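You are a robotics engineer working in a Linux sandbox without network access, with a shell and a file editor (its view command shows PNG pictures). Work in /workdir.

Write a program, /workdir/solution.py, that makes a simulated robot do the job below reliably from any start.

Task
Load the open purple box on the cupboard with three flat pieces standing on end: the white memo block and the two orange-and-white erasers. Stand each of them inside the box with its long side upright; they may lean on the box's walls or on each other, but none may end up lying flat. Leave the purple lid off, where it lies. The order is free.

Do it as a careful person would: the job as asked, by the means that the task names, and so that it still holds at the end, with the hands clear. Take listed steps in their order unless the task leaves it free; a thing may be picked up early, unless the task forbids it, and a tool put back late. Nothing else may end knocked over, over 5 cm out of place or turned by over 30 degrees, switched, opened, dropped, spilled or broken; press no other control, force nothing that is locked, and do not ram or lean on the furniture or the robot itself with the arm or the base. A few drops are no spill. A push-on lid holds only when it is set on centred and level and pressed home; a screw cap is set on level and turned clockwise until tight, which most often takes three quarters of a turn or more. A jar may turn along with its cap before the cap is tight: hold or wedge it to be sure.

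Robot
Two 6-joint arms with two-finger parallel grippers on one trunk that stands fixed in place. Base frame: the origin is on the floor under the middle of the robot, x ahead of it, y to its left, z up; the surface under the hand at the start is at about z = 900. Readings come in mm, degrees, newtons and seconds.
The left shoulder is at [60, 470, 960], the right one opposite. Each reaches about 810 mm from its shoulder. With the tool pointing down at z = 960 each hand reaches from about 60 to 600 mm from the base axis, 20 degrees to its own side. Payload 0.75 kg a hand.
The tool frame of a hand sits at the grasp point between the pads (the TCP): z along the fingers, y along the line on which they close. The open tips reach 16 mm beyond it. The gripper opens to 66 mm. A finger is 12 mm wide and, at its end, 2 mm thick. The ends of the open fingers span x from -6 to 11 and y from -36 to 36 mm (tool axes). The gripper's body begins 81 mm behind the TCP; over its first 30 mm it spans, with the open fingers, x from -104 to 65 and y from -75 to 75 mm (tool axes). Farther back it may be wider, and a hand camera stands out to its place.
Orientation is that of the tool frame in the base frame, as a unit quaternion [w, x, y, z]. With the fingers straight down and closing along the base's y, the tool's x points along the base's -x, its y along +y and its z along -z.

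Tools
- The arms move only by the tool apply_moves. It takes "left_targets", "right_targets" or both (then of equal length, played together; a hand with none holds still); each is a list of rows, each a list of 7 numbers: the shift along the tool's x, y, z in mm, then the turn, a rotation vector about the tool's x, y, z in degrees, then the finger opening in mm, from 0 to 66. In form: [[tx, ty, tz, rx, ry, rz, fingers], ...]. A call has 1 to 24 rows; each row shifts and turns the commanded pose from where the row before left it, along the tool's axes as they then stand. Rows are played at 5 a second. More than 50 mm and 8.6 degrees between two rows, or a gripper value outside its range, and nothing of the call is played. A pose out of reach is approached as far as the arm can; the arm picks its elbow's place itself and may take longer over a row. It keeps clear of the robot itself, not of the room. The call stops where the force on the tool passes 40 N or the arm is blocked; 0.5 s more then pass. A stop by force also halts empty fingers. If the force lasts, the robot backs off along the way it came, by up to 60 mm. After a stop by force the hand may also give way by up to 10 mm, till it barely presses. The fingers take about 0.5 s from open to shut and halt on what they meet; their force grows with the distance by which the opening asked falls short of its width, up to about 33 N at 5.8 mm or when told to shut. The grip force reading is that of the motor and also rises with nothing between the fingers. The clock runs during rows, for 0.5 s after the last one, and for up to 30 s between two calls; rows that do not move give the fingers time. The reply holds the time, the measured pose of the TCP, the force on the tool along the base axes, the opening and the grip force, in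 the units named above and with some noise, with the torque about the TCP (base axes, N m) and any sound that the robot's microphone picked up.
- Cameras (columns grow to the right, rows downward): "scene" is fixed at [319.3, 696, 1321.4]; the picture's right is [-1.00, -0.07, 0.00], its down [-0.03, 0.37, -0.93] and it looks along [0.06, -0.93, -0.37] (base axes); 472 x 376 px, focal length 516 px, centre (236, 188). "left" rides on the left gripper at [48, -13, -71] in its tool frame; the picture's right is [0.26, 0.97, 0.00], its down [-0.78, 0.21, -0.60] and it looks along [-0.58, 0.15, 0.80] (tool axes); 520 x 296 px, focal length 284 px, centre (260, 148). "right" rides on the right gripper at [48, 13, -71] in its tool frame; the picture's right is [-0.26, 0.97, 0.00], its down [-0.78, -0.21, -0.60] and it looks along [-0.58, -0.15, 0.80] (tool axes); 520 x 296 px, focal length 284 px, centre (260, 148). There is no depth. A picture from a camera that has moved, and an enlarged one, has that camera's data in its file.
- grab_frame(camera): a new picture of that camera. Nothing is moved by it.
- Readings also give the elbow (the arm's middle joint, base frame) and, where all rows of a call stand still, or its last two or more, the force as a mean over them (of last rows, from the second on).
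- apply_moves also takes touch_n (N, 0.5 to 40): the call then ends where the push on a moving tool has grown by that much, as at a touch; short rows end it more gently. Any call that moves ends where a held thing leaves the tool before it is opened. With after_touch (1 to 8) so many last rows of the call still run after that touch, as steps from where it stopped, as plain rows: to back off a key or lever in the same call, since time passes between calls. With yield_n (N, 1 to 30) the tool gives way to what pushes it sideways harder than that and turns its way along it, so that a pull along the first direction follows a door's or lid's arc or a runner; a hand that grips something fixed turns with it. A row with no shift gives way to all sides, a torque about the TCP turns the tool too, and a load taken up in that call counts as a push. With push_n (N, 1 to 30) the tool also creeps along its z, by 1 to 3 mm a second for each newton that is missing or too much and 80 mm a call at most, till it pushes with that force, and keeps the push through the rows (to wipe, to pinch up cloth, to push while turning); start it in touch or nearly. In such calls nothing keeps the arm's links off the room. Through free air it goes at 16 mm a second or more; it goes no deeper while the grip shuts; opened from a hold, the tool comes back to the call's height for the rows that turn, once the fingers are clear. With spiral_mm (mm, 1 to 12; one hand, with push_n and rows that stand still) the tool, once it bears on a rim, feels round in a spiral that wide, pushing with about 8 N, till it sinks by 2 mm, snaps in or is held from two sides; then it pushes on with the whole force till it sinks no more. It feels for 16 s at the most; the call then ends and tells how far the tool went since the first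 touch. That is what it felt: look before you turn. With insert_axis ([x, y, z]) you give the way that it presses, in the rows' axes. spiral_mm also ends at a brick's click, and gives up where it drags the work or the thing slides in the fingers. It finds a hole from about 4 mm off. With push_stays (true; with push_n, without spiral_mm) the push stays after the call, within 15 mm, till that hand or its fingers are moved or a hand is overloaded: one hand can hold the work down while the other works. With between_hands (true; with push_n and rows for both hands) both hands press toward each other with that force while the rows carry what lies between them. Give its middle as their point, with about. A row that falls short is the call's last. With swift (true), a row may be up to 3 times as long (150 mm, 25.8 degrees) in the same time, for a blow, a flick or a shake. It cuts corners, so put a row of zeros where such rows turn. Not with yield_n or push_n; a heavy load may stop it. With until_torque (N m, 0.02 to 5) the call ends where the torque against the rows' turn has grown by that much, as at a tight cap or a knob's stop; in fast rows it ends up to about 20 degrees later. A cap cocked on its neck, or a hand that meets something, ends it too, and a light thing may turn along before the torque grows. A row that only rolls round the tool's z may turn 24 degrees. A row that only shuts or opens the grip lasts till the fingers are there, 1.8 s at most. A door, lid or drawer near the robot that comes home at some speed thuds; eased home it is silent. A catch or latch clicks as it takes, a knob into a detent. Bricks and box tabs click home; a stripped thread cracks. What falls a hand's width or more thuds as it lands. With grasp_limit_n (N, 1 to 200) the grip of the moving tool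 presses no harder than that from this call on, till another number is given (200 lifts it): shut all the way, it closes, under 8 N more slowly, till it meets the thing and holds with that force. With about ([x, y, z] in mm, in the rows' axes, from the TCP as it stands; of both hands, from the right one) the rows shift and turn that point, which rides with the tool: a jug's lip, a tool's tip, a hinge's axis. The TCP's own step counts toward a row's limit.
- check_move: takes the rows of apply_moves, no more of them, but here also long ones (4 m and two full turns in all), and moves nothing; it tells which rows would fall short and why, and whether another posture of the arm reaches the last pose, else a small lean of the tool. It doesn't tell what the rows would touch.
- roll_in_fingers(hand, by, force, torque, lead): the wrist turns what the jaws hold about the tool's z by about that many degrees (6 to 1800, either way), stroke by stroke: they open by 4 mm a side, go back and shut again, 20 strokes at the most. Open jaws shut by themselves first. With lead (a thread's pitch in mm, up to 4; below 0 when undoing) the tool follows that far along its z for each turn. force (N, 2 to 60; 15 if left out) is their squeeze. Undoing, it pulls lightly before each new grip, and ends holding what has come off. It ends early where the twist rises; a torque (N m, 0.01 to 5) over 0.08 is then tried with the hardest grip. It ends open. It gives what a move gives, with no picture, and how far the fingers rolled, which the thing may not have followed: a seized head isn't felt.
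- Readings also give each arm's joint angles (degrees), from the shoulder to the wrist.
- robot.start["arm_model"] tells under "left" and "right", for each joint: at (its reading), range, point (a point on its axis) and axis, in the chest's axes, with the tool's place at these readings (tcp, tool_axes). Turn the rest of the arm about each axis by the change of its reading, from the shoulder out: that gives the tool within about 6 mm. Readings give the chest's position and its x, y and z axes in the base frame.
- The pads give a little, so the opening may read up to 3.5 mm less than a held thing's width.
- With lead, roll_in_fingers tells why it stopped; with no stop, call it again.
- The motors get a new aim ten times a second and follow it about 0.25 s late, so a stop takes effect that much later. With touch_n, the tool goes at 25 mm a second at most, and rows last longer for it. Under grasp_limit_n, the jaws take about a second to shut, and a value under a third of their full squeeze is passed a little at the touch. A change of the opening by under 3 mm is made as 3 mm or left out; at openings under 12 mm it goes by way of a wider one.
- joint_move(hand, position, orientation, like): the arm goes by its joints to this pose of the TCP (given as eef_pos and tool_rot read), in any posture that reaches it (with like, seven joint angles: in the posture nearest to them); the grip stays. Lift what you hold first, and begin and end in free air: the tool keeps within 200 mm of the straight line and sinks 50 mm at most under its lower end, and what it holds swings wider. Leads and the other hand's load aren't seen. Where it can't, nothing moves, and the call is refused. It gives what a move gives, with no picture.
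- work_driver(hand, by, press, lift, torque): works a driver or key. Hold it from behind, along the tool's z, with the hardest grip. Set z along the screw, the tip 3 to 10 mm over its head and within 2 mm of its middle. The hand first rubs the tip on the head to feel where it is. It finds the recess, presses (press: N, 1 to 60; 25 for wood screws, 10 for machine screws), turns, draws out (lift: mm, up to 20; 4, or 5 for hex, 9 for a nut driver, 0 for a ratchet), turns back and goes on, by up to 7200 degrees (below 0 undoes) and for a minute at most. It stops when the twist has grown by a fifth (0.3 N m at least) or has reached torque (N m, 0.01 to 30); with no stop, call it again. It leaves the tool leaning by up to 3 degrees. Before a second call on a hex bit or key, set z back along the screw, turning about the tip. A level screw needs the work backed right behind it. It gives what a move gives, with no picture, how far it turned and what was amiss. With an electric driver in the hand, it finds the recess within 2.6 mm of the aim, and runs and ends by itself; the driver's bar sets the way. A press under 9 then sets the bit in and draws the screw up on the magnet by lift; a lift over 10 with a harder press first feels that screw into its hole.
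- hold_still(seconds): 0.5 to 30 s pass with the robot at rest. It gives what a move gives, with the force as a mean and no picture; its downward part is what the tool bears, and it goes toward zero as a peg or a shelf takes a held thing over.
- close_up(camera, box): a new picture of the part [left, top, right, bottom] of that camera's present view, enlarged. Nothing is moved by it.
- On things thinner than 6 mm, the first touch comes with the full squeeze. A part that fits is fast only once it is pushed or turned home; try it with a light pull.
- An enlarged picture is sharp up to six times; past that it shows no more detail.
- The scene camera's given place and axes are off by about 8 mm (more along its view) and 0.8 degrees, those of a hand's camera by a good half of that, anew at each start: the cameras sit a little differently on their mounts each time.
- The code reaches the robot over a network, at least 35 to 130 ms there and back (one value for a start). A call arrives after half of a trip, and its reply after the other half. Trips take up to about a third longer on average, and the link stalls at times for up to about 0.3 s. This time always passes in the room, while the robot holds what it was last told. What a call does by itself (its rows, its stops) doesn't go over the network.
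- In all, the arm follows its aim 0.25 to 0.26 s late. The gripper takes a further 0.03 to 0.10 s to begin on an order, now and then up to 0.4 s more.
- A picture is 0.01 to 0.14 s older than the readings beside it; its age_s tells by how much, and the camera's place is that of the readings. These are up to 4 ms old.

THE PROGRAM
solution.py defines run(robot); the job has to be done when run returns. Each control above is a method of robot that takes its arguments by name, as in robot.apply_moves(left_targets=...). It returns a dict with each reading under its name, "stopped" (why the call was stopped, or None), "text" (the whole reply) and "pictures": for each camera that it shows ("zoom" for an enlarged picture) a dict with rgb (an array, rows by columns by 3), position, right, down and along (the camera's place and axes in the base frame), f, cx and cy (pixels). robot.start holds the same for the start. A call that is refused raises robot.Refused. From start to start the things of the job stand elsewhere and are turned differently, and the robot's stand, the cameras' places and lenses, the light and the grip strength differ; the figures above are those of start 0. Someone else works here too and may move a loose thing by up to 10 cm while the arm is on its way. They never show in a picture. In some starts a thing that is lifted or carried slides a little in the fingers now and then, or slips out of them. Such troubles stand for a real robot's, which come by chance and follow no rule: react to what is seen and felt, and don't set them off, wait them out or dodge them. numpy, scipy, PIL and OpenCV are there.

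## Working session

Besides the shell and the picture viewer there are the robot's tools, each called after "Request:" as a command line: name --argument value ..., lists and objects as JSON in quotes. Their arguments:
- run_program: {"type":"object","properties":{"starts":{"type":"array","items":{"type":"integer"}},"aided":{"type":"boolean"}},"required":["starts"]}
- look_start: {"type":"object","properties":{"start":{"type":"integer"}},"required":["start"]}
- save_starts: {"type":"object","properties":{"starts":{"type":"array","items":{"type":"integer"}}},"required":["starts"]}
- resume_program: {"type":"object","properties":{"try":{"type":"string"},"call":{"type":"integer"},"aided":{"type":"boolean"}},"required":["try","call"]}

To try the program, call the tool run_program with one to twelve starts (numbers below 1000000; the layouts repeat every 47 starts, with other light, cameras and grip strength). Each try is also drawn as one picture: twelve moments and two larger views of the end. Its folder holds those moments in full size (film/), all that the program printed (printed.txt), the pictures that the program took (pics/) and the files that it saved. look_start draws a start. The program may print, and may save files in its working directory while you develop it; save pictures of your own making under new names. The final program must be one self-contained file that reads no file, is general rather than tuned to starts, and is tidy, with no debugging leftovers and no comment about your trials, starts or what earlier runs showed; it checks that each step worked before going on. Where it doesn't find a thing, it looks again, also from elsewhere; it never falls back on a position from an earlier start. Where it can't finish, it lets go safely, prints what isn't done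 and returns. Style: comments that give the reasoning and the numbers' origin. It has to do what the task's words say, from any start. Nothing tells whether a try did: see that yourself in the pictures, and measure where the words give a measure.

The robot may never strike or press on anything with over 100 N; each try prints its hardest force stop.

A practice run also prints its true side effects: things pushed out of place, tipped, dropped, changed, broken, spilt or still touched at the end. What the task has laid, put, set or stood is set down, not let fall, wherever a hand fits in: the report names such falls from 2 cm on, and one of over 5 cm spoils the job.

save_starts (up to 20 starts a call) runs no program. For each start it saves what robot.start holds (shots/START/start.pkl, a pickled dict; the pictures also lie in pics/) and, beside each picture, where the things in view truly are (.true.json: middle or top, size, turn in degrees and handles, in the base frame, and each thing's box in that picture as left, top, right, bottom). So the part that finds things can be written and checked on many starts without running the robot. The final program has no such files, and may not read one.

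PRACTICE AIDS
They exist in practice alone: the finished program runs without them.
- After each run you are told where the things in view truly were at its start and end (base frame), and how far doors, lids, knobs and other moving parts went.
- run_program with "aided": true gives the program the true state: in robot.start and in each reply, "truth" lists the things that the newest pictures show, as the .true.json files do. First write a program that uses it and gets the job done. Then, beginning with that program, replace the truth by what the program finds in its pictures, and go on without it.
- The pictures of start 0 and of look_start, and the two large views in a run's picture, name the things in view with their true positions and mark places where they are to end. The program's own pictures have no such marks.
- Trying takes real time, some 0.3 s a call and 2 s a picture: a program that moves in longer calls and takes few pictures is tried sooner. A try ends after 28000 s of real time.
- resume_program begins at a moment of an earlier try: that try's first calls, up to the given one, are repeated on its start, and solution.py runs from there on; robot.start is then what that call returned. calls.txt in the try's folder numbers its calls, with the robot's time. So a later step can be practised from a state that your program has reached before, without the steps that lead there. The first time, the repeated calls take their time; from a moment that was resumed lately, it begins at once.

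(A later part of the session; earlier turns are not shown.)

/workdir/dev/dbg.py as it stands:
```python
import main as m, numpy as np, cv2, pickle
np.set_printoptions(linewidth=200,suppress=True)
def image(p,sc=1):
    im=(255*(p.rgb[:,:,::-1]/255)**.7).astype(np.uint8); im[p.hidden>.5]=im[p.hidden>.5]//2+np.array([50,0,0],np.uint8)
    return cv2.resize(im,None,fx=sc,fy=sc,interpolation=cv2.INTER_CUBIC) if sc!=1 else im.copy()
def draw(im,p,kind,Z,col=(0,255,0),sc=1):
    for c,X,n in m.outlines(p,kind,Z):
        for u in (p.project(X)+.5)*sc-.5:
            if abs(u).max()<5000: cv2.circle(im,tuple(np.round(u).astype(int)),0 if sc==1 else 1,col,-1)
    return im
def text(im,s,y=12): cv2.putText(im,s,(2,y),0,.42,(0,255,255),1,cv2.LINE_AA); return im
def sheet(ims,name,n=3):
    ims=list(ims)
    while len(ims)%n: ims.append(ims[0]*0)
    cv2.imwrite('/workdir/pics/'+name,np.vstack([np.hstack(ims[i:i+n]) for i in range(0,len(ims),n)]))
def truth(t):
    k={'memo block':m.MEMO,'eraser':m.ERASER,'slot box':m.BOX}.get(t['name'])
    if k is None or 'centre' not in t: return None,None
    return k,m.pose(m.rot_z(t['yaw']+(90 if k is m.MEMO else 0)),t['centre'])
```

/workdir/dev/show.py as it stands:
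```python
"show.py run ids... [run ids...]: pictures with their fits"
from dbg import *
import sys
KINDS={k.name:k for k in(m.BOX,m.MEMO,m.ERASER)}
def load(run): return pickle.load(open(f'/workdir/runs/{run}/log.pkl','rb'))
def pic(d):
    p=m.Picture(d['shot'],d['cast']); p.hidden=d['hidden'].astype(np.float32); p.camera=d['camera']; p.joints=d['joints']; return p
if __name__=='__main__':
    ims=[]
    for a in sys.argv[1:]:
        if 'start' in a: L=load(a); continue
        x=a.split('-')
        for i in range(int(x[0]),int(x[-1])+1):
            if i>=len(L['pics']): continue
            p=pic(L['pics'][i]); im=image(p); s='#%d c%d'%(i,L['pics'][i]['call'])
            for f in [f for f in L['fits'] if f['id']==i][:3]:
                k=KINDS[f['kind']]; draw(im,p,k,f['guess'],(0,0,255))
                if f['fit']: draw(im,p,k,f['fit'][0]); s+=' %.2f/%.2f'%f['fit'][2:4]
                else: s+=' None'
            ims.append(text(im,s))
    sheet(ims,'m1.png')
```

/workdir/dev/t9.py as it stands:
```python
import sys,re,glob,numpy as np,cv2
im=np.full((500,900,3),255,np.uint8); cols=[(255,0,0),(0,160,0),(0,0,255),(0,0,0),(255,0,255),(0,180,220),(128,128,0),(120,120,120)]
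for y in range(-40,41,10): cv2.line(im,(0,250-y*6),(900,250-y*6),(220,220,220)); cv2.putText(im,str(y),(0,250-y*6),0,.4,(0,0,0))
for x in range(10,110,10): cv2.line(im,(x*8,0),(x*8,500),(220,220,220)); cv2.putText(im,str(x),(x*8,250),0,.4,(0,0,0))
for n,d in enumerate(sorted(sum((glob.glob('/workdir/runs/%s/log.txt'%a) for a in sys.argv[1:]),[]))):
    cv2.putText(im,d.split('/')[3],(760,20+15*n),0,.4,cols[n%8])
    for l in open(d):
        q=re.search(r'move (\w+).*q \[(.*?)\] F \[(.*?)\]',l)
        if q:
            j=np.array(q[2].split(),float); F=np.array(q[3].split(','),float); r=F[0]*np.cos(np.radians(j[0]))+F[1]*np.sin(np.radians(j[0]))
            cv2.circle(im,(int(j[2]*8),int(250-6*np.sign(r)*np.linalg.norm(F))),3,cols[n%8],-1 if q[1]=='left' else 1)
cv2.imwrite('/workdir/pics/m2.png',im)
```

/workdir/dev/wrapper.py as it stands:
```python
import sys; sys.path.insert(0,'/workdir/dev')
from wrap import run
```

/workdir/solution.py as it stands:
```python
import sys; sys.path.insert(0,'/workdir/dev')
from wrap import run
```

```bash
cd /workdir; cat > lg.sh <<'E'
#!/bin/sh
# high-level lines of the logs
for r in "$@"; do for d in /workdir/runs/$r; do echo "== $(basename $d)"; grep -E '^\[[0-9]+ [0-9]+\] [^ ]|^Traceback|Error' $d/log.txt | grep -vE '\] (mount|calibrated) |lacks#[0-9]+ False' | cut -c1-${W:-190}; done; done
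E
W=160 ./lg.sh '023_*'; cat /tmp/ra.txt | grep -c .; grep -E 'FAIL|PRESS' /tmp/ra.txt
```

```text
== 023_start0
[108 111] PICK eraser right 1 40 cost 1.1
[117 135] LOOK FAILED #46 eraser
[117 135] TROUBLE in pick the eraser is no longer where it was
[117 135] RECOVER m[479,24,907] t0; e[439,155,906] t0; e[429,-72,906] t0;
[158 188] PICK eraser left -1 25 cost 0.0
[182 229] LAY [411.3 -54.3 919.8]
[188 237] lowered [ 0.8  0.3 -1.1 -0.1 -0.3 -0.1]
[188 237] let go [429.8 -68.2 905.8] yaw 140.6 tilt 0.4 q [51. 60.]
[196 246] PICK eraser right -1 35 cost 0.2
[216 280] hold#81 True 0.80/0.59 [-1.7  1.9  1.1 -1.2 -0.6 -1.3] at [433.4 -67.8 905.1] yaw 142.4 tilt 0.4 w 21.0 m[479,24,907] t0; e[439,155,906] t0; e[429,-70
[225 295] hold#86 True 0.99/0.59 [ 1.4 -0.3  1.   1.1  3.4  0.1] at [ 508.6  -89.9 1020.7] yaw -52.2 tilt 89.8 w 21.0 m[479,24,907] t0; e[439,155,906] t0; e[506
[238 307] lowered [ 0.2  1.2  0.7 -0.2 -0.4 -0. ]
[238 307] let go [582.6 -98.3 935.7] yaw -5.0 tilt 87.0 q [58. 60.]
[247 315] PUT done m[479,24,907] t0; e[439,155,906] t0; e[578,-101,935] t90;
[273 346] PICK eraser left 1 20 cost 0.0
[291 372] LAY [388.4 119.9 919.6]
[294 374] hold#116 True 0.98/0.63 [-0.1  0.5  2.3 -0.3  2.5  0.2] at [ 399.   137.9 1022.5] yaw 59.1 tilt 2.7 w 21.0 m[479,24,907] t0; e[398,133,1024] t3; e[578
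[297 380] lowered [-0.1  0.2 -0.5 -0.1 -0.4  0.2]
[297 380] let go [399.5 141.  906.6] yaw 59.5 tilt 2.7 q [70. 85.]
[305 388] PICK eraser right 1 35 cost 0.3
[344 438] lowered [ 0.2  1.4  3.4  0.3 -0.  -0.1]
[344 438] let go [529.4 -73.5 938.7] yaw -97.6 tilt 86.8 q [68. 58.]
[353 446] PUT done m[479,24,907] t0; e[526,-77,935] t90; e[578,-101,935] t90;
[353 446] PICK memo block left -1 30 cost 5.9
[373 470] STOP time_s: 470.2
[373 470] TROUBLE in send the left arm stopped in row 7 (left hand): the held thing left the tool; the commanded pose is now the measured one
[373 470] RECOVER m[465,41,907] t0; e[526,-77,935] t90; e[578,-101,935] t90;
[380 478] PICK memo block left -1 25 cost 4.5
[396 497] STOP time_s: 497.2
[396 497] TROUBLE in send the left arm stopped in row 7 (left hand): the held thing left the tool; the commanded pose is now the measured one
[396 497] RECOVER m[435,78,907] t0; e[526,-77,935] t90; e[578,-101,935] t90;
[403 505] PICK memo block left -1 25 cost 4.5
[436 541] hold#178 True 0.97/0.79 [-2.9  0.1  1.7 -0.3  0.3 -0.2] at [ 536.  -104.6 1008.9] yaw -36.0 tilt 88.1 w 57.0 m[536,-109,1010] t88; e[526,-77,935] t90;
[447 554] lowered [-0.2 -0.6 -0.5 -0.  -0.   0.2]
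[447 554] let go [ 544.7 -114.9  944.8] yaw -41.6 tilt 88.0 q [38. 26.]
[456 563] PUT done m[542,-119,945] t90; e[526,-77,935] t90; e[578,-101,935] t90;
[462 569] standing#188 False eras None [582.  -97.2 932.8] lean 1
[463 569] standing#189 False eras None [528.7 -74.3 933.9] lean 0
[471 575] standing#195 False eras None [581.1 -95.5 935.1] lean 1
[479 578] inspected, unseen []
== 023_start18
[95 96] PICK eraser right -1 35 cost 5.5
[139 149] lowered [ 0.6  0.5  2.   0.4 -0.5 -0.2]
[139 149] let go [710.8 -72.7 936.4] yaw -141.5 tilt 90.6 q [30. 37.]
[148 158] PUT done m[402,85,907] t0; e[513,149,906] t0; e[707,-64,935] t90;
[174 186] PICK eraser left 1 20 cost 0.0
[196 217] LAY [494.   72.9 919.6]
[204 229] lowered [-0.5 -1.2 -1.4 -0.2  0.1 -0.3]
[204 229] let go [490.   48.9 904.4] yaw -99.9 tilt 0.4 q [50. 79.]
[238 269] PICK eraser right -1 35 cost 6.2
[254 287] hold#101 True 0.93/0.62 [-1.8 -2.1  0.7 -0.3 -0.4 -0.8] at [492.1  51.3 906.6] yaw -98.5 tilt 0.7 w 21.0 m[402,85,907] t0; e[488,57,906] t0; e[707,-64
[272 308] STOP time_s: 308.1
[272 308] TROUBLE in send the right arm stopped in row 2 (right hand): the force on the tool passed its limit at 40 N (the readings are from after the stop); th
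[284 326] lowered [ 0.8 -0.8  2.2 -0.   0.1 -0.1]
[284 326] let go [697.  -82.1 936.4] yaw 35.2 tilt 86.4 q [38. 37.]
[293 335] standing#116 False eras None [695.6 -82.9 934.6] lean 0
[299 337] standing#120 False eras None [695.6 -83.4 934.5] lean 0
[305 340] inspected, unseen []
[305 340] PUT done m[402,85,907] t0; e[692,-78,935] t90; e[707,-64,935] t90;
[331 368] PICK memo block left 1 20 cost 0.0
[349 386] LAY [371.4  69.6 919.6]
[355 394] lowered [-0.3  0.2 -0.7 -0.1 -0.   0.2]
[355 394] let go [400.6  81.1 907.3] yaw 20.7 tilt 0.1 q [76. 73.]
[363 403] PICK memo block right 1 30 cost 2.3
[404 450] lowered [ 0.2  2.1  0.3  0.4 -0.1 -0.1]
[404 450] let go [670.9 -89.9 945.1] yaw -122.5 tilt 88.4 q [46. 43.]
[413 459] PUT done m[667,-85,945] t90; e[693,-78,935] t90; e[707,-64,935] t90;
[420 462] standing#174 False eras 1.00/0.34 [696.3 -83.9 934.5] lean 0
[427 466] standing#179 False eras 0.68/0.86 [695.8 -84.2 935.1] lean 0
[434 474] standing#182 False eras 0.81/0.82 [696.  -83.9 933.2] lean 0
[441 482] standing#185 False eras 0.73/0.94 [695.7 -83.4 934.7] lean 0
[448 490] standing#188 False eras 0.69/0.91 [696.2 -83.8 934.4] lean 0
[455 498] standing#191 False eras 0.64/0.87 [696.  -83.7 934.7] lean 0
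[461 504] standing#195 False eras None [695.4 -83.6 935. ] lean 0
[466 509] standing#198 False eras 0.79/0.83 [695.9 -84.1 934.3] lean 0
[493 544] inspected, unseen ['eraser']
== 023_start19
[107 110] PICK eraser left -1 35 cost 0.3
[118 140] LOOK FAILED #47 eraser
[118 140] TROUBLE in pick the eraser is no longer where it was
[118 140] RECOVER m[646,206,907] t0; e[339,197,906] t0; e[357,9,906] t0;
[130 154] PICK eraser left -1 40 cost 0.2
[160 198] LOOK FAILED #69 box
[168 210] lowered [ 0.3 -1.4  1.8 -0.5 -0.1  0.1]
[168 210] let go [500.   42.6 936.3] yaw -93.4 tilt 87.0 q [67. 58.]
[177 220] PUT done m[646,206,907] t0; e[339,197,906] t0; e[498,41,935] t90;
[177 220] PICK eraser left 1 35 cost 0.6
[207 260] LOOK FAILED #92 box
[215 270] lowered [ 1.1 -0.1  0.4 -0.1 -0.3  0.4]
[215 270] let go [528.1  98.2 934.9] yaw -179.0 tilt 86.8 q [82. 46.]
[224 279] PUT done m[646,206,907] t0; e[527,95,935] t90; e[498,41,935] t90;
[250 304] DRAW [646.4 206.8 906.7] yaw 44.9 tilt 0.1 -> [604.  249.3] open 57
[268 339] drawn [607.3 246.6 906.3] yaw 44.6 tilt 0.2
[268 339] PICK memo block left 1 25 cost 0.6
[297 367] LOOK FAILED #127 box
[303 376] lowered [-0.   1.3 -0.4  0.2  0.2  0.4]
[303 376] let go [491.3  61.5 945.2] yaw 95.9 tilt 87.8 q [81. 56.]
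[312 384] PUT done m[491,59,945] t90; e[527,95,935] t90; e[498,41,935] t90;
[321 388] standing#139 False eras 0.90/1.00 [498.9  44.9 936.5] lean 0
[327 395] inspected, unseen []
== 023_start3
[83 84] LOOK FAILED #34 eraser
[103 101] PICK eraser right 1 35 cost 1.6
[145 161] lowered [ 0.8 -0.2  3.9  0.3 -0.3 -0.2]
[145 161] let go [608.5   1.4 938.7] yaw 40.8 tilt 90.4 q [46. 41.]
[154 171] PUT done m[572,106,907] t0; e[481,172,906] t0; e[603,0,935] t90;
[154 171] PICK eraser left -1 35 cost 2.1
[194 213] lowered [ 0.2 -0.4  0.8 -0.4 -0.2 -0.1]
[194 213] let go [592.7 -36.3 935.2] yaw 117.2 tilt 90.4 q [48. 33.]
[203 221] PUT done m[572,106,907] t0; e[587,-40,935] t90; e[603,0,935] t90;
[229 244] DRAW [576.4 113.4 906.8] yaw 18.6 tilt 0.4 -> [563.6 151.3] open 29
[247 284] drawn [566.4 137.2 907.4] yaw 18.4 tilt 0.1
[247 284] PICK memo block left 1 30 cost 0.9
[285 325] lowered [ 0.4  1.4 -0.3 -0.1 -0.4  0.1]
[285 325] let go [581.4  -7.3 944.4] yaw 158.0 tilt 88.5 q [57. 35.]
[294 333] PUT done m[575,-10,945] t90; e[587,-40,935] t90; e[603,0,935] t90;
[300 338] standing#129 False eras None [591.8 -37.5 937.1] lean 0
[302 338] standing#131 False eras None [609.1   3.4 933.1] lean 1
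[309 344] standing#136 False eras 0.72/1.00 [592.3 -36.4 937.7] lean 1
[310 344] standing#137 False eras 0.72/1.00 [609.6   4.5 933.6] lean 1
[318 347] standing#143 False eras None [606.    6.2 937.5] lean 1
[324 353] standing#147 False eras None [609.4   4.  933.5] lean 0
[332 360] inspected, unseen []
15
r20 box[646.  18.] | era l a35 c4.8 @11 h-41 l0 q40/32 | era l a35 c5.8 @4 h-66 l0 q35/47 | PRESS mem l[-73.  32.] c11.4 | PRESS mem l[-37.  16.] c6.1 | mem l a35 c4.0 @-19 h-56 l2 q45/40 35s
r52 box[605. -56.] | era r a35 c0.9 @36 h64 l4 q46/45 | era r a35 c1.8 @19 h79 l4 q43/58 | PRESS mem l[-43. -56.] c6.1 | HOOK mem l[-116.   31.] c4.6 | mem r a40 c1.9 @-8 h64 l2 q55/47 57s
r54 box[661.   7.] | era l a35 c9.3 @4 h-34 l0 q29/38 | era l a40 c15.0 SAGFAIL @-13 h-24 l0 q30/46 | PRESS mem l[-38.  11.] c8.7 | mem l a30 c8.3 SAGFAIL @-28 h-14 l2 q42/41 59s
```

```bash
cd /workdir/dev; python3 show.py 023_start18 173 174 178 179 181 182 184 185 023_start3 128 129 135 136 137 023_start19 138 139
```

```text
(no output)
```

View /workdir/pics/m1.png

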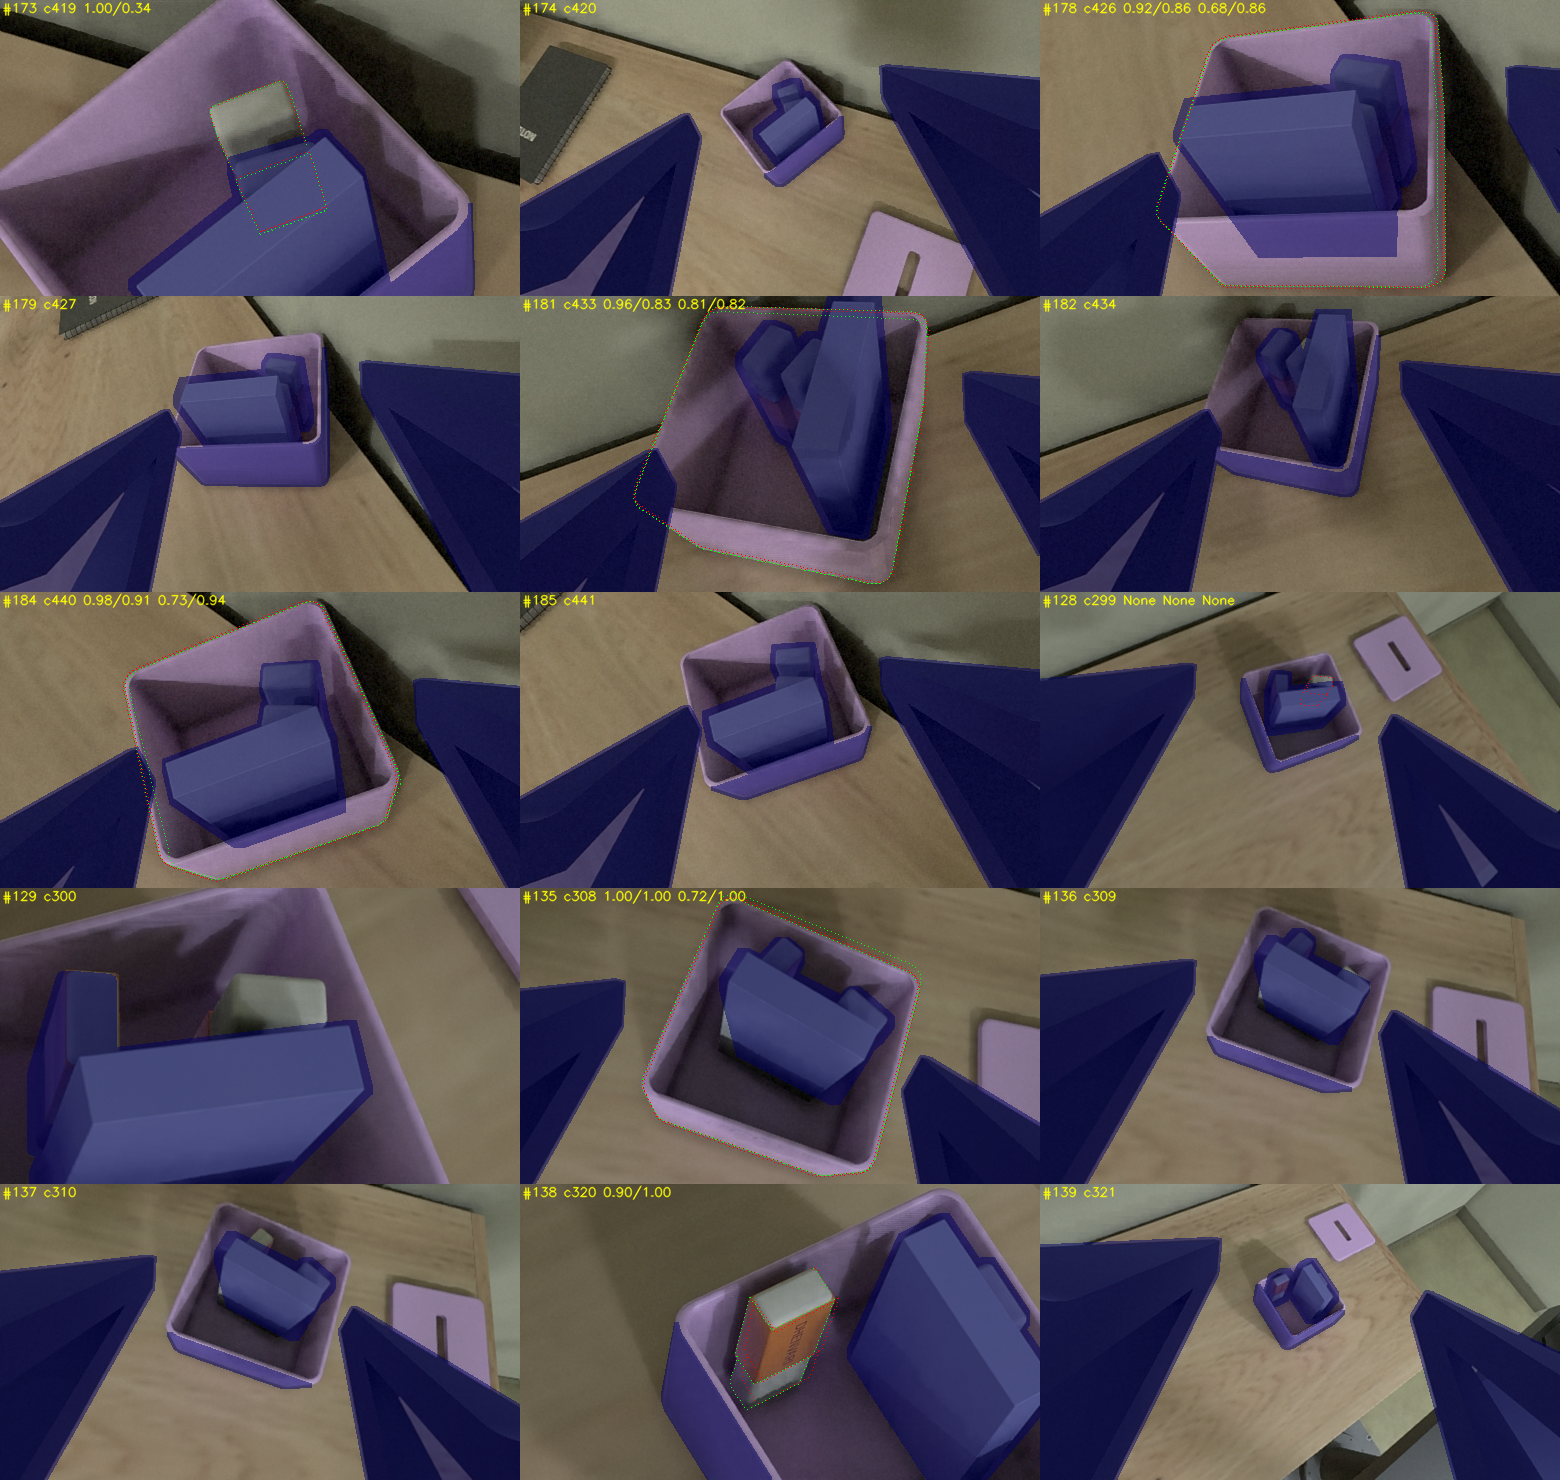

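```bash
cd /workdir; cp dev/main.py solution.py
```

```text
(no output)
```

Request:
run_program --starts '[58,60]'

```text
start 58: the program ran to its end; ended at 281 s after 268 calls; force stops 0; side effects: none; picture: runs/024_start58/film.png
truly, at the start (base frame, mm): memo block middle [543.0, 164.0, 907.0], turned -100.0 degrees; eraser middle [411.0, 102.0, 906.0], turned 141.0 degrees; eraser middle [373.0, 9.0, 906.0], turned -117.0 degrees; slot box middle [561.0, -46.0, 929.0], turned 73.0 degrees; slotted lid middle [580.0, -190.0, 904.0], turned 0.0 degrees; notebook middle [580.0, 380.0, 906.0], turned 90.0 degrees; book middle [543.0, 526.0, 1017.0], turned -90.0 degrees; glue stick middle [380.0, 600.0, 948.0], turned 0.0 degrees; book middle [543.0, 563.0, 1017.0], turned -90.0 degrees
truly, at the end (base frame, mm): memo block middle [548.0, -43.0, 945.0], turned 73.0 degrees; eraser middle [565.0, -69.0, 935.0], turned 111.0 degrees; eraser middle [580.0, -14.0, 935.0], turned 110.0 degrees; glue stick middle [380.0, 600.0, 948.0], turned 0.0 degrees; book middle [543.0, 526.0, 1017.0], turned -90.0 degrees; book middle [543.0, 563.0, 1017.0], turned -90.0 degrees; book middle [543.0, 600.0, 1017.0], turned -90.0 degrees; notebook middle [580.0, 380.0, 906.0], turned 90.0 degrees; slotted lid middle [580.0, -190.0, 904.0], turned 0.0 degrees
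All three pieces were stood in the box.

start 60: the program ran to its end; ended at 324 s after 298 calls; force stops 0; side effects: none; picture: runs/024_start60/film.png
truly, at the start (base frame, mm): memo block middle [619.0, 121.0, 907.0], turned 3.0 degrees; eraser middle [526.0, 188.0, 906.0], turned -8.0 degrees; eraser middle [341.0, -67.0, 906.0], turned -126.0 degrees; slot box middle [557.0, -22.0, 929.0], turned 48.0 degrees; slotted lid middle [580.0, -190.0, 904.0], turned 0.0 degrees; notebook middle [580.0, 380.0, 906.0], turned 90.0 degrees; book middle [543.0, 526.0, 1017.0], turned -90.0 degrees
truly, at the end (base frame, mm): memo block middle [569.0, -40.0, 945.0], turned -147.0 degrees; slot box top [557.0, -22.0, 904.0], turned 48.0 degrees; eraser middle [574.0, -57.0, 935.0], turned 146.0 degrees; eraser middle [574.0, 11.0, 935.0], turned -34.0 degrees; glue stick middle [380.0, 600.0, 948.0], turned 0.0 degrees; book middle [543.0, 526.0, 1017.0], turned -90.0 degrees; book middle [543.0, 563.0, 1017.0], turned -90.0 degrees; book middle [543.0, 600.0, 1017.0], turned -90.0 degrees; notebook middle [580.0, 380.0, 906.0], turned 90.0 degrees; slotted lid middle [580.0, -190.0, 904.0], turned 0.0 degrees
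All three pieces were stood in the box.
```

View /workdir/runs/024_start60/film.png

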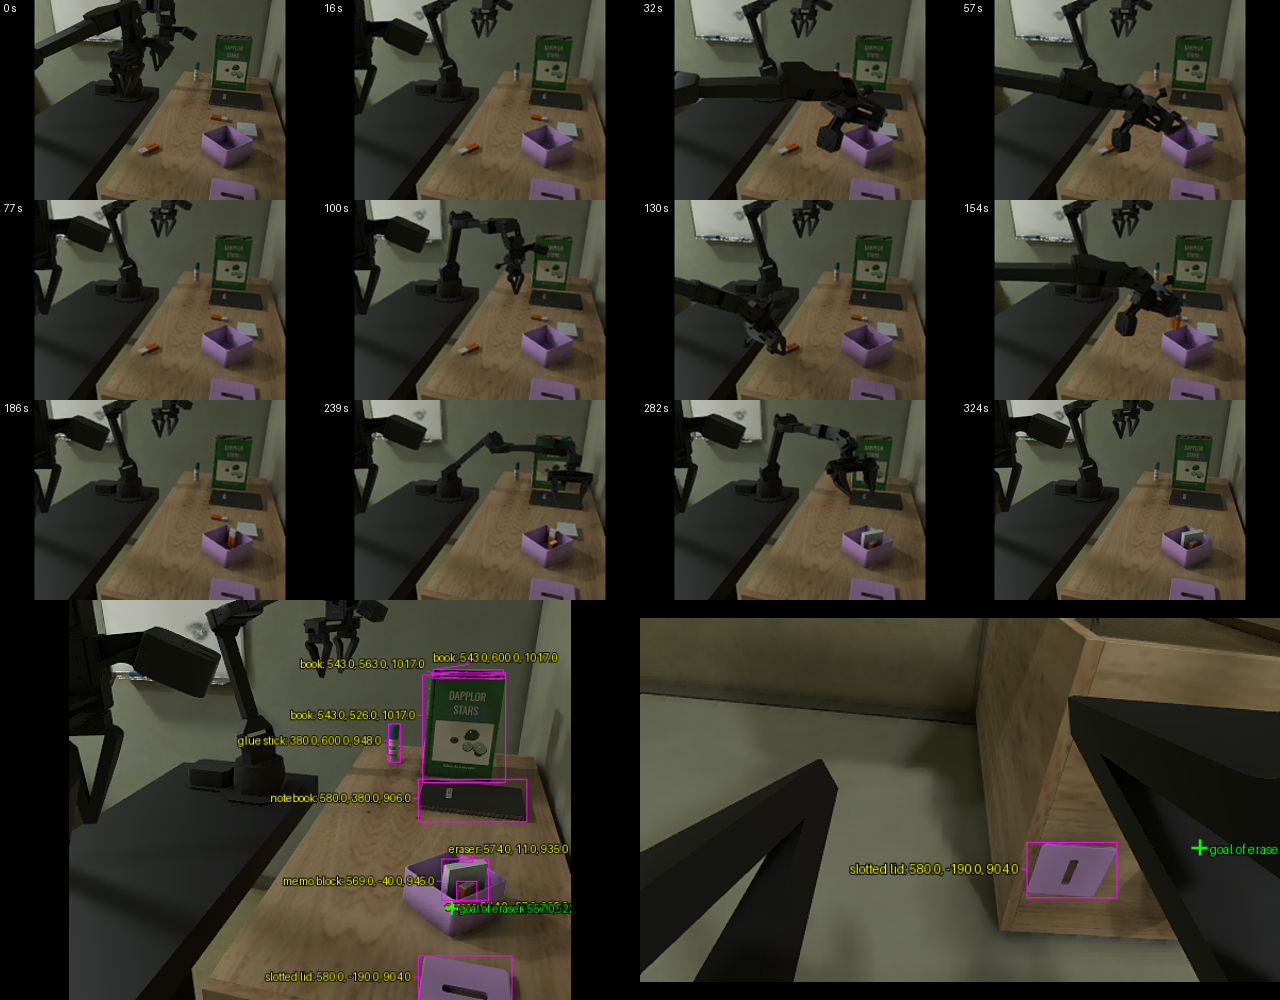

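```bash
cd /workdir; cp dev/main.py fallback_024.py; cp dev/wrapper.py solution.py; cat /tmp/ra.txt | grep -c .; grep -E 'FAIL|PRESS' /tmp/ra.txt | cut -c1-330
```

```text
23
r20 box[646.  18.] | era l a35 c4.8 @11 h-41 l0 q40/32 | era l a35 c5.8 @4 h-66 l0 q35/47 | PRESS mem l[-73.  32.] c11.4 | PRESS mem l[-37.  16.] c6.1 | mem l a35 c4.0 @-19 h-56 l2 q45/40 35s
r52 box[605. -56.] | era r a35 c0.9 @36 h64 l4 q46/45 | era r a35 c1.8 @19 h79 l4 q43/58 | PRESS mem l[-43. -56.] c6.1 | HOOK mem l[-116.   31.] c4.6 | mem r a40 c1.9 @-8 h64 l2 q55/47 57s
r54 box[661.   7.] | era l a35 c9.3 @4 h-34 l0 q29/38 | era l a40 c15.0 SAGFAIL @-13 h-24 l0 q30/46 | PRESS mem l[-38.  11.] c8.7 | mem l a30 c8.3 SAGFAIL @-28 h-14 l2 q42/41 59s
```

Request:
run_program --starts '[48,53,54,57,59,62,64,51]' --aided true

```text
start 48: the simulator could not run this start; take another

start 53: the program ran to its end; ended at 449 s after 412 calls; force stops 0; side effects: none; picture: runs/025_start53/film.png
truly, at the start (base frame, mm): memo block middle [613.0, 254.0, 907.0], turned 153.0 degrees; eraser middle [461.0, 275.0, 906.0], turned -37.0 degrees; eraser middle [338.0, -12.0, 906.0], turned 99.0 degrees; notebook middle [580.0, 430.0, 906.0], turned 90.0 degrees; slot box middle [499.0, 42.0, 929.0], turned 9.0 degrees; book middle [543.0, 576.0, 1017.0], turned -90.0 degrees; book middle [543.0, 613.0, 1017.0], turned -90.0 degrees; slotted lid middle [580.0, -140.0, 904.0], turned 0.0 degrees; book middle [543.0, 650.0, 1017.0], turned -90.0 degrees
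truly, at the end (base frame, mm): memo block middle [503.0, 20.0, 945.0], turned -171.0 degrees; slot box top [499.0, 42.0, 904.0], turned 9.0 degrees; eraser middle [516.0, 6.0, 935.0], turned 132.0 degrees; eraser middle [533.0, 57.0, 935.0], turned -47.0 degrees; notebook middle [580.0, 430.0, 906.0], turned 90.0 degrees
truly, parts that move: right cupboard door slides from 0 (shut) to 335 (open) mm: 0 at the start, 0 to 0 on the way, 0 at the end
All three pieces were stood in the box.
done t 449.0 calls 412

start 54: the program ran to its end; ended at 432 s after 370 calls; force stops 2, the hardest at 40 N; side effects: none; picture: runs/025_start54/film.png
truly, at the start (base frame, mm): memo block middle [433.0, 196.0, 907.0], turned 160.0 degrees; eraser middle [329.0, 132.0, 906.0], turned 19.0 degrees; eraser middle [362.0, 8.0, 906.0], turned -106.0 degrees; slot box middle [544.0, 50.0, 929.0], turned -63.0 degrees; slotted lid middle [580.0, -140.0, 904.0], turned 0.0 degrees; notebook middle [580.0, 430.0, 906.0], turned 90.0 degrees
truly, at the end (base frame, mm): memo block middle [553.0, 33.0, 945.0], turned -158.0 degrees; slot box top [544.0, 50.0, 904.0], turned -62.0 degrees; eraser middle [541.0, 11.0, 935.0], turned 109.0 degrees; eraser middle [545.0, 73.0, 935.0], turned -71.0 degrees; book middle [543.0, 576.0, 1017.0], turned -90.0 degrees; book middle [543.0, 613.0, 1017.0], turned -90.0 degrees
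truly, parts that move: right cupboard door slides from 0 (shut) to 335 (open) mm: 0 at the start, 0 to 0 on the way, 0 at the end
Trouble: the eraser is no longer where it was.
Trouble: the right arm stopped in row 2 (right hand): the force on the tool passed its limit at 40 N (the readings are from after the stop); the commanded pose is now the measured one.
All three pieces were stood in the box.
done t 431.7 calls 370

start 57: the program ran to its end; ended at 384 s after 368 calls; force stops 0; side effects: none; picture: runs/025_start57/film.png
truly, at the start (base frame, mm): memo block middle [628.0, 239.0, 907.0], turned 43.0 degrees; eraser middle [392.0, 10.0, 906.0], turned -116.0 degrees; eraser middle [455.0, -172.0, 906.0], turned -20.0 degrees; glue stick middle [380.0, 650.0, 948.0], turned 0.0 degrees; book middle [543.0, 650.0, 1017.0], turned -90.0 degrees; book middle [543.0, 613.0, 1017.0], turned -90.0 degrees; book middle [543.0, 576.0, 1017.0], turned -90.0 degrees; slot box middle [509.0, 33.0, 929.0], turned 19.0 degrees; slotted lid middle [580.0, -140.0, 904.0], turned 0.0 degrees; notebook middle [580.0, 430.0, 906.0], turned 90.0 degrees
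truly, at the end (base frame, mm): memo block middle [528.0, 38.0, 945.0], turned -70.0 degrees; slot box top [509.0, 34.0, 904.0], turned 19.0 degrees; eraser middle [547.0, 29.0, 935.0], turned 19.0 degrees; eraser middle [535.0, 64.0, 935.0], turned -161.0 degrees; glue stick middle [380.0, 650.0, 948.0], turned 0.0 degrees; book middle [543.0, 576.0, 1017.0], turned -90.0 degrees; book middle [543.0, 613.0, 1017.0], turned -90.0 degrees; notebook middle [580.0, 430.0, 906.0], turned 90.0 degrees; book middle [543.0, 650.0, 1017.0], turned -90.0 degrees
All three pieces were stood in the box. The last look did not show one eraser.
done t 384.3 calls 368

start 59: the program ran to its end; ended at 356 s after 329 calls; force stops 0; side effects: none; picture: runs/025_start59/film.png
truly, at the start (base frame, mm): memo block middle [633.0, 289.0, 907.0], turned 102.0 degrees; eraser middle [327.0, 211.0, 906.0], turned 91.0 degrees; eraser middle [394.0, 46.0, 906.0], turned -164.0 degrees; notebook middle [580.0, 580.0, 906.0], turned 90.0 degrees; slotted lid middle [580.0, 10.0, 904.0], turned 0.0 degrees; book middle [543.0, 726.0, 1017.0], turned -90.0 degrees; book middle [543.0, 763.0, 1017.0], turned -90.0 degrees; slot box middle [633.0, 139.0, 929.0], turned 173.0 degrees; glue stick middle [380.0, 800.0, 948.0], turned 0.0 degrees; book middle [543.0, 800.0, 1017.0], turned -90.0 degrees
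truly, at the end (base frame, mm): memo block middle [628.0, 140.0, 945.0], turned -97.0 degrees; slot box top [633.0, 139.0, 904.0], turned 173.0 degrees; eraser middle [646.0, 116.0, 935.0], turned 129.0 degrees; eraser middle [666.0, 116.0, 935.0], turned -51.0 degrees
All three pieces were stood in the box. The last look did not show one eraser.
done t 356.4 calls 329

start 62: the program ran to its end; ended at 308 s after 280 calls; force stops 0; side effects: none; picture: runs/025_start62/film.png
truly, at the start (base frame, mm): memo block middle [533.0, 240.0, 907.0], turned 148.0 degrees; eraser middle [536.0, 143.0, 906.0], turned 27.0 degrees; eraser middle [388.0, -55.0, 906.0], turned 112.0 degrees; slot box middle [590.0, 28.0, 929.0], turned -107.0 degrees; slotted lid middle [580.0, -190.0, 904.0], turned 0.0 degrees; notebook middle [580.0, 380.0, 906.0], turned 90.0 degrees; book middle [543.0, 526.0, 1017.0], turned -90.0 degrees
truly, at the end (base frame, mm): memo block middle [591.0, 28.0, 945.0], turned -107.0 degrees; eraser middle [626.0, 25.0, 935.0], turned 162.0 degrees; eraser middle [605.0, 14.0, 935.0], turned -18.0 degrees; glue stick middle [380.0, 600.0, 948.0], turned 0.0 degrees; book middle [543.0, 526.0, 1017.0], turned -90.0 degrees; book middle [543.0, 563.0, 1017.0], turned -90.0 degrees; book middle [543.0, 600.0, 1017.0], turned -90.0 degrees; notebook middle [580.0, 380.0, 906.0], turned 90.0 degrees; slotted lid middle [580.0, -190.0, 904.0], turned 0.0 degrees
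All three pieces were stood in the box.
done t 307.7 calls 280

start 64: the program ran to its end; ended at 593 s after 471 calls; force stops 7, the hardest at 40 N; side effects: none; picture: runs/025_start64/film.png
truly, at the start (base frame, mm): memo block middle [407.0, 183.0, 907.0], turned -78.0 degrees; eraser middle [506.0, 168.0, 906.0], turned 45.0 degrees; eraser middle [398.0, -224.0, 906.0], turned 94.0 degrees; slotted lid middle [580.0, -190.0, 904.0], turned 0.0 degrees; slot box middle [617.0, -23.0, 929.0], turned 148.0 degrees
truly, at the end (base frame, mm): memo block middle [588.0, -17.0, 945.0], turned 58.0 degrees; eraser middle [618.0, -10.0, 935.0], turned -47.0 degrees; eraser middle [624.0, 11.0, 935.0], turned -47.0 degrees; glue stick middle [380.0, 600.0, 948.0], turned 0.0 degrees; book middle [543.0, 526.0, 1017.0], turned -90.0 degrees; book middle [543.0, 563.0, 1017.0], turned -90.0 degrees; book middle [543.0, 600.0, 1017.0], turned -90.0 degrees; notebook middle [580.0, 380.0, 906.0], turned 90.0 degrees; slotted lid middle [580.0, -190.0, 904.0], turned 0.0 degrees
Trouble: the eraser is not quite where it was.
Trouble: the left hand has met something.
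Trouble: the left hand has met something.
All three pieces were stood in the box.
done t 592.6 calls 471

start 51: the program ran to its end; ended at 298 s after 260 calls; force stops 0; side effects: none; picture: runs/025_start51/film.png
truly, at the start (base frame, mm): memo block middle [701.0, 161.0, 907.0], turned 58.0 degrees; eraser middle [433.0, 63.0, 906.0], turned 173.0 degrees; eraser middle [445.0, -32.0, 906.0], turned 88.0 degrees; slot box middle [639.0, 8.0, 929.0], turned 46.0 degrees; slotted lid middle [630.0, -240.0, 904.0], turned 0.0 degrees
truly, at the end (base frame, mm): memo block middle [627.0, 18.0, 945.0], turned -134.0 degrees; eraser middle [661.0, 17.0, 935.0], turned 132.0 degrees; eraser middle [631.0, -10.0, 935.0], turned 132.0 degrees; glue stick middle [430.0, 550.0, 948.0], turned 0.0 degrees; book middle [593.0, 476.0, 1017.0], turned -90.0 degrees; notebook middle [630.0, 330.0, 906.0], turned 90.0 degrees
truly, parts that move: right cupboard door slides from 0 (shut) to 335 (open) mm: 0 at the start, 0 to 0 on the way, 0 at the end
All three pieces were stood in the box.
done t 298.1 calls 260
```

```bash
cd /workdir; W=150 ./lg.sh '025_start54' '025_start64' | grep -v 'standing#'; cd dev; python3 t9.py '025_*'
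```

```text
== 025_start54
[100 103] PICK eraser left 1 40 cost 0.3
[111 139] LOOK FAILED #44 eraser
[111 139] TROUBLE in pick the eraser is no longer where it was
[111 139] RECOVER m[433,196,907] t0; e[329,132,906] t0; e[413,-78,906] t0;
[120 150] PICK eraser left 1 35 cost 0.4
[138 183] hold#57 True 0.93/0.68 [-1.9  1.   2.4  0.6 -0.5  0.6] at [ 326.5  131.1 1023.2] yaw 18.9 tilt 0.9 w 20.9 m[433,196,907] t0; e[324,130,1025]
[158 205] lowered [-1.3  0.1  0.7 -0.3  0.2  0.1]
[158 205] let go [544.4  11.9 935.3] yaw 122.9 tilt 86.7 q [72. 30.]
[167 214] PUT done m[433,196,907] t0; e[541,11,935] t90; e[413,-78,906] t0;
[167 214] PICK eraser right -1 35 cost 2.1
[201 253] LOOK FAILED #88 box
[204 256] STOP time_s: 256.5
[204 256] TROUBLE in send the right arm stopped in row 5 (right hand): the force on the tool passed its limit at 40 N (the readings are from after the
[205 258] STOP time_s: 257.6
[205 258] TROUBLE in send the right arm stopped in row 2 (right hand): the force on the tool passed its limit at 40 N (the readings are from after the
[205 258] RECOVER m[433,196,907] t0; e[541,11,935] t90; e[571,47,1008] t87;
[207 260] LAY [ 405.9 -102.3  919.3]
[214 272] lowered [ 0.2  0.9 -1.1  0.4 -0.1 -0.3]
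[214 272] let go [415.4 -75.  905.4] yaw -109.3 tilt 0.8 q [104.  33.]
[223 285] PICK eraser right -1 35 cost 2.6
[258 324] lowered [-0.5 -0.3  0.7  0.  -0.4 -0.1]
[258 324] let go [546.   74.4 935.4] yaw -179.1 tilt 90.3 q [51. 30.]
[267 332] PUT done m[433,196,907] t0; e[541,11,935] t90; e[545,73,935] t90;
[267 332] PICK memo block left 1 35 cost -0.9
[304 372] lowered [ 1.5  0.9 -0.6  0.1 -0.1  0.2]
[304 372] let go [554.2  33.8 944.9] yaw 108.5 tilt 88.0 q [69. 38.]
[313 381] PUT done m[553,33,945] t90; e[541,11,935] t90; e[545,73,935] t90;
[366 426] inspected, unseen []
== 025_start64
[98 110] PICK eraser right 1 30 cost 2.2
[105 132] TROUBLE in pick the eraser is not quite where it was
[105 132] RECOVER m[407,183,907] t0; e[506,168,906] t0; e[368,-182,906] t0;
[107 136] PICK eraser right 1 30 cost 2.2
[139 183] LOOK FAILED #61 box
[145 192] lowered [-1.1  0.4  0.  -0.2 -0.2  0.5]
[145 192] let go [627.5  13.3 935.1] yaw -126.9 tilt 86.5 q [45. 29.]
[154 201] PUT done m[407,183,907] t0; e[506,168,906] t0; e[623,11,935] t90;
[180 236] PICK eraser left -1 5 cost 0.0
[202 266] LAY [463.3  98.9 918.2]
[208 275] lowered [-0.6  0.8 -1.4 -0.2  0.5  0. ]
[208 275] let go [459.4  80.5 905.9] yaw 80.0 tilt 0.4 q [56. 82.]
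[216 286] PICK eraser right 1 35 cost 1.9
[254 336] lowered [ 1.2 -0.3 -0.2  0.1 -0.5 -0.3]
[254 336] let go [620.9  -7.2 935. ] yaw -116.9 tilt 86.8 q [44. 41.]
[263 346] PUT done m[407,183,907] t0; e[617,-10,935] t90; e[623,11,935] t90;
[263 346] PICK memo block left 1 25 cost 4.5
[300 389] STOP time_s: 389.4
[300 389] TROUBLE in send the left arm stopped in row 4 (left hand): the force on the tool passed its limit at 40 N (the readings are from after the s
[305 396] TROUBLE in move the left hand has met something
[305 396] RECOVER m[632,-42,1003] t91; e[617,-10,935] t90; e[623,11,935] t90;
[307 398] LAY [380.3 177.9 919.8]
[308 400] STOP time_s: 399.7
[308 400] TROUBLE in send the left arm stopped in row 2 (left hand): the force on the tool passed its limit at 40 N (the readings are from after the s
[314 408] hold#132 True 0.97/0.80 [-2.   0.   4.  -0.2  4.1 -0.2] at [ 409.9  183.8 1036.1] yaw 11.6 tilt 3.6 w 57.0 m[407,183,1036] t4; e[617,-10,935
[317 414] lowered [-0.3 -1.4 -1.4 -0.1 -0.3 -0.6]
[317 414] let go [414.2 183.2 908.8] yaw 11.0 tilt 3.7 q [105.  55.]
[326 426] PICK memo block left 1 25 cost 5.4
[346 450] hold#144 True 1.00/0.82 [ 1.3 -0.   2.3  0.1  4.6 -0. ] at [ 408.   182.4 1024.4] yaw 11.1 tilt 4.7 w 57.0 m[405,182,1025] t5; e[617,-10,935
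[350 457] hold#147 True 1.00/0.82 [0.8 0.1 1.9 0.2 3.5 0. ] at [ 534.3    6.8 1031.7] yaw -35.4 tilt 93.5 w 57.0 m[531,6,1033] t94; e[617,-10,935] t90
[358 475] hold#152 True 1.00/0.81 [-2.2 -0.1  4.4 -0.1  3.2 -0. ] at [ 577.5   99.6 1022.8] yaw -29.3 tilt 92.5 w 57.0 m[574,99,1023] t93; e[617,-10,9
[364 480] hold#156 True 1.00/0.81 [-4.4  0.2  2.8  0.1 -0.7 -0.4] at [ 578.7   -9.6 1007.6] yaw -179.1 tilt 89.2 w 57.0 m[576,-10,1009] t89; e[617,-10
[371 488] lowered [ 0.4 -0.2  0.4 -0.  -0.2  0.3]
[371 488] let go [590.7 -16.7 944.4] yaw -12.7 tilt 90.2 q [53. 32.]
[380 497] PUT done m[588,-17,945] t90; e[618,-10,935] t90; e[624,11,935] t90;
[403 517] STOP time_s: 516.7
[404 520] STOP time_s: 519.8
[404 520] TROUBLE in send the left arm stopped in row 13 (left hand): the force on the tool passed its limit at 40 N (the readings are from after the 
[432 555] TROUBLE in swing the left hand has met something
[432 555] RECOVER m[588,-17,945] t90; e[618,-10,935] t90; e[624,11,935] t90;
[434 558] STOP time_s: 558.0
[450 573] STOP time_s: 572.7
[451 574] STOP time_s: 573.9
[451 574] TROUBLE in send the left arm stopped in row 4 (left hand): the force on the tool passed its limit at 40 N (the readings are from after the s
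[467 586] inspected, unseen []
```

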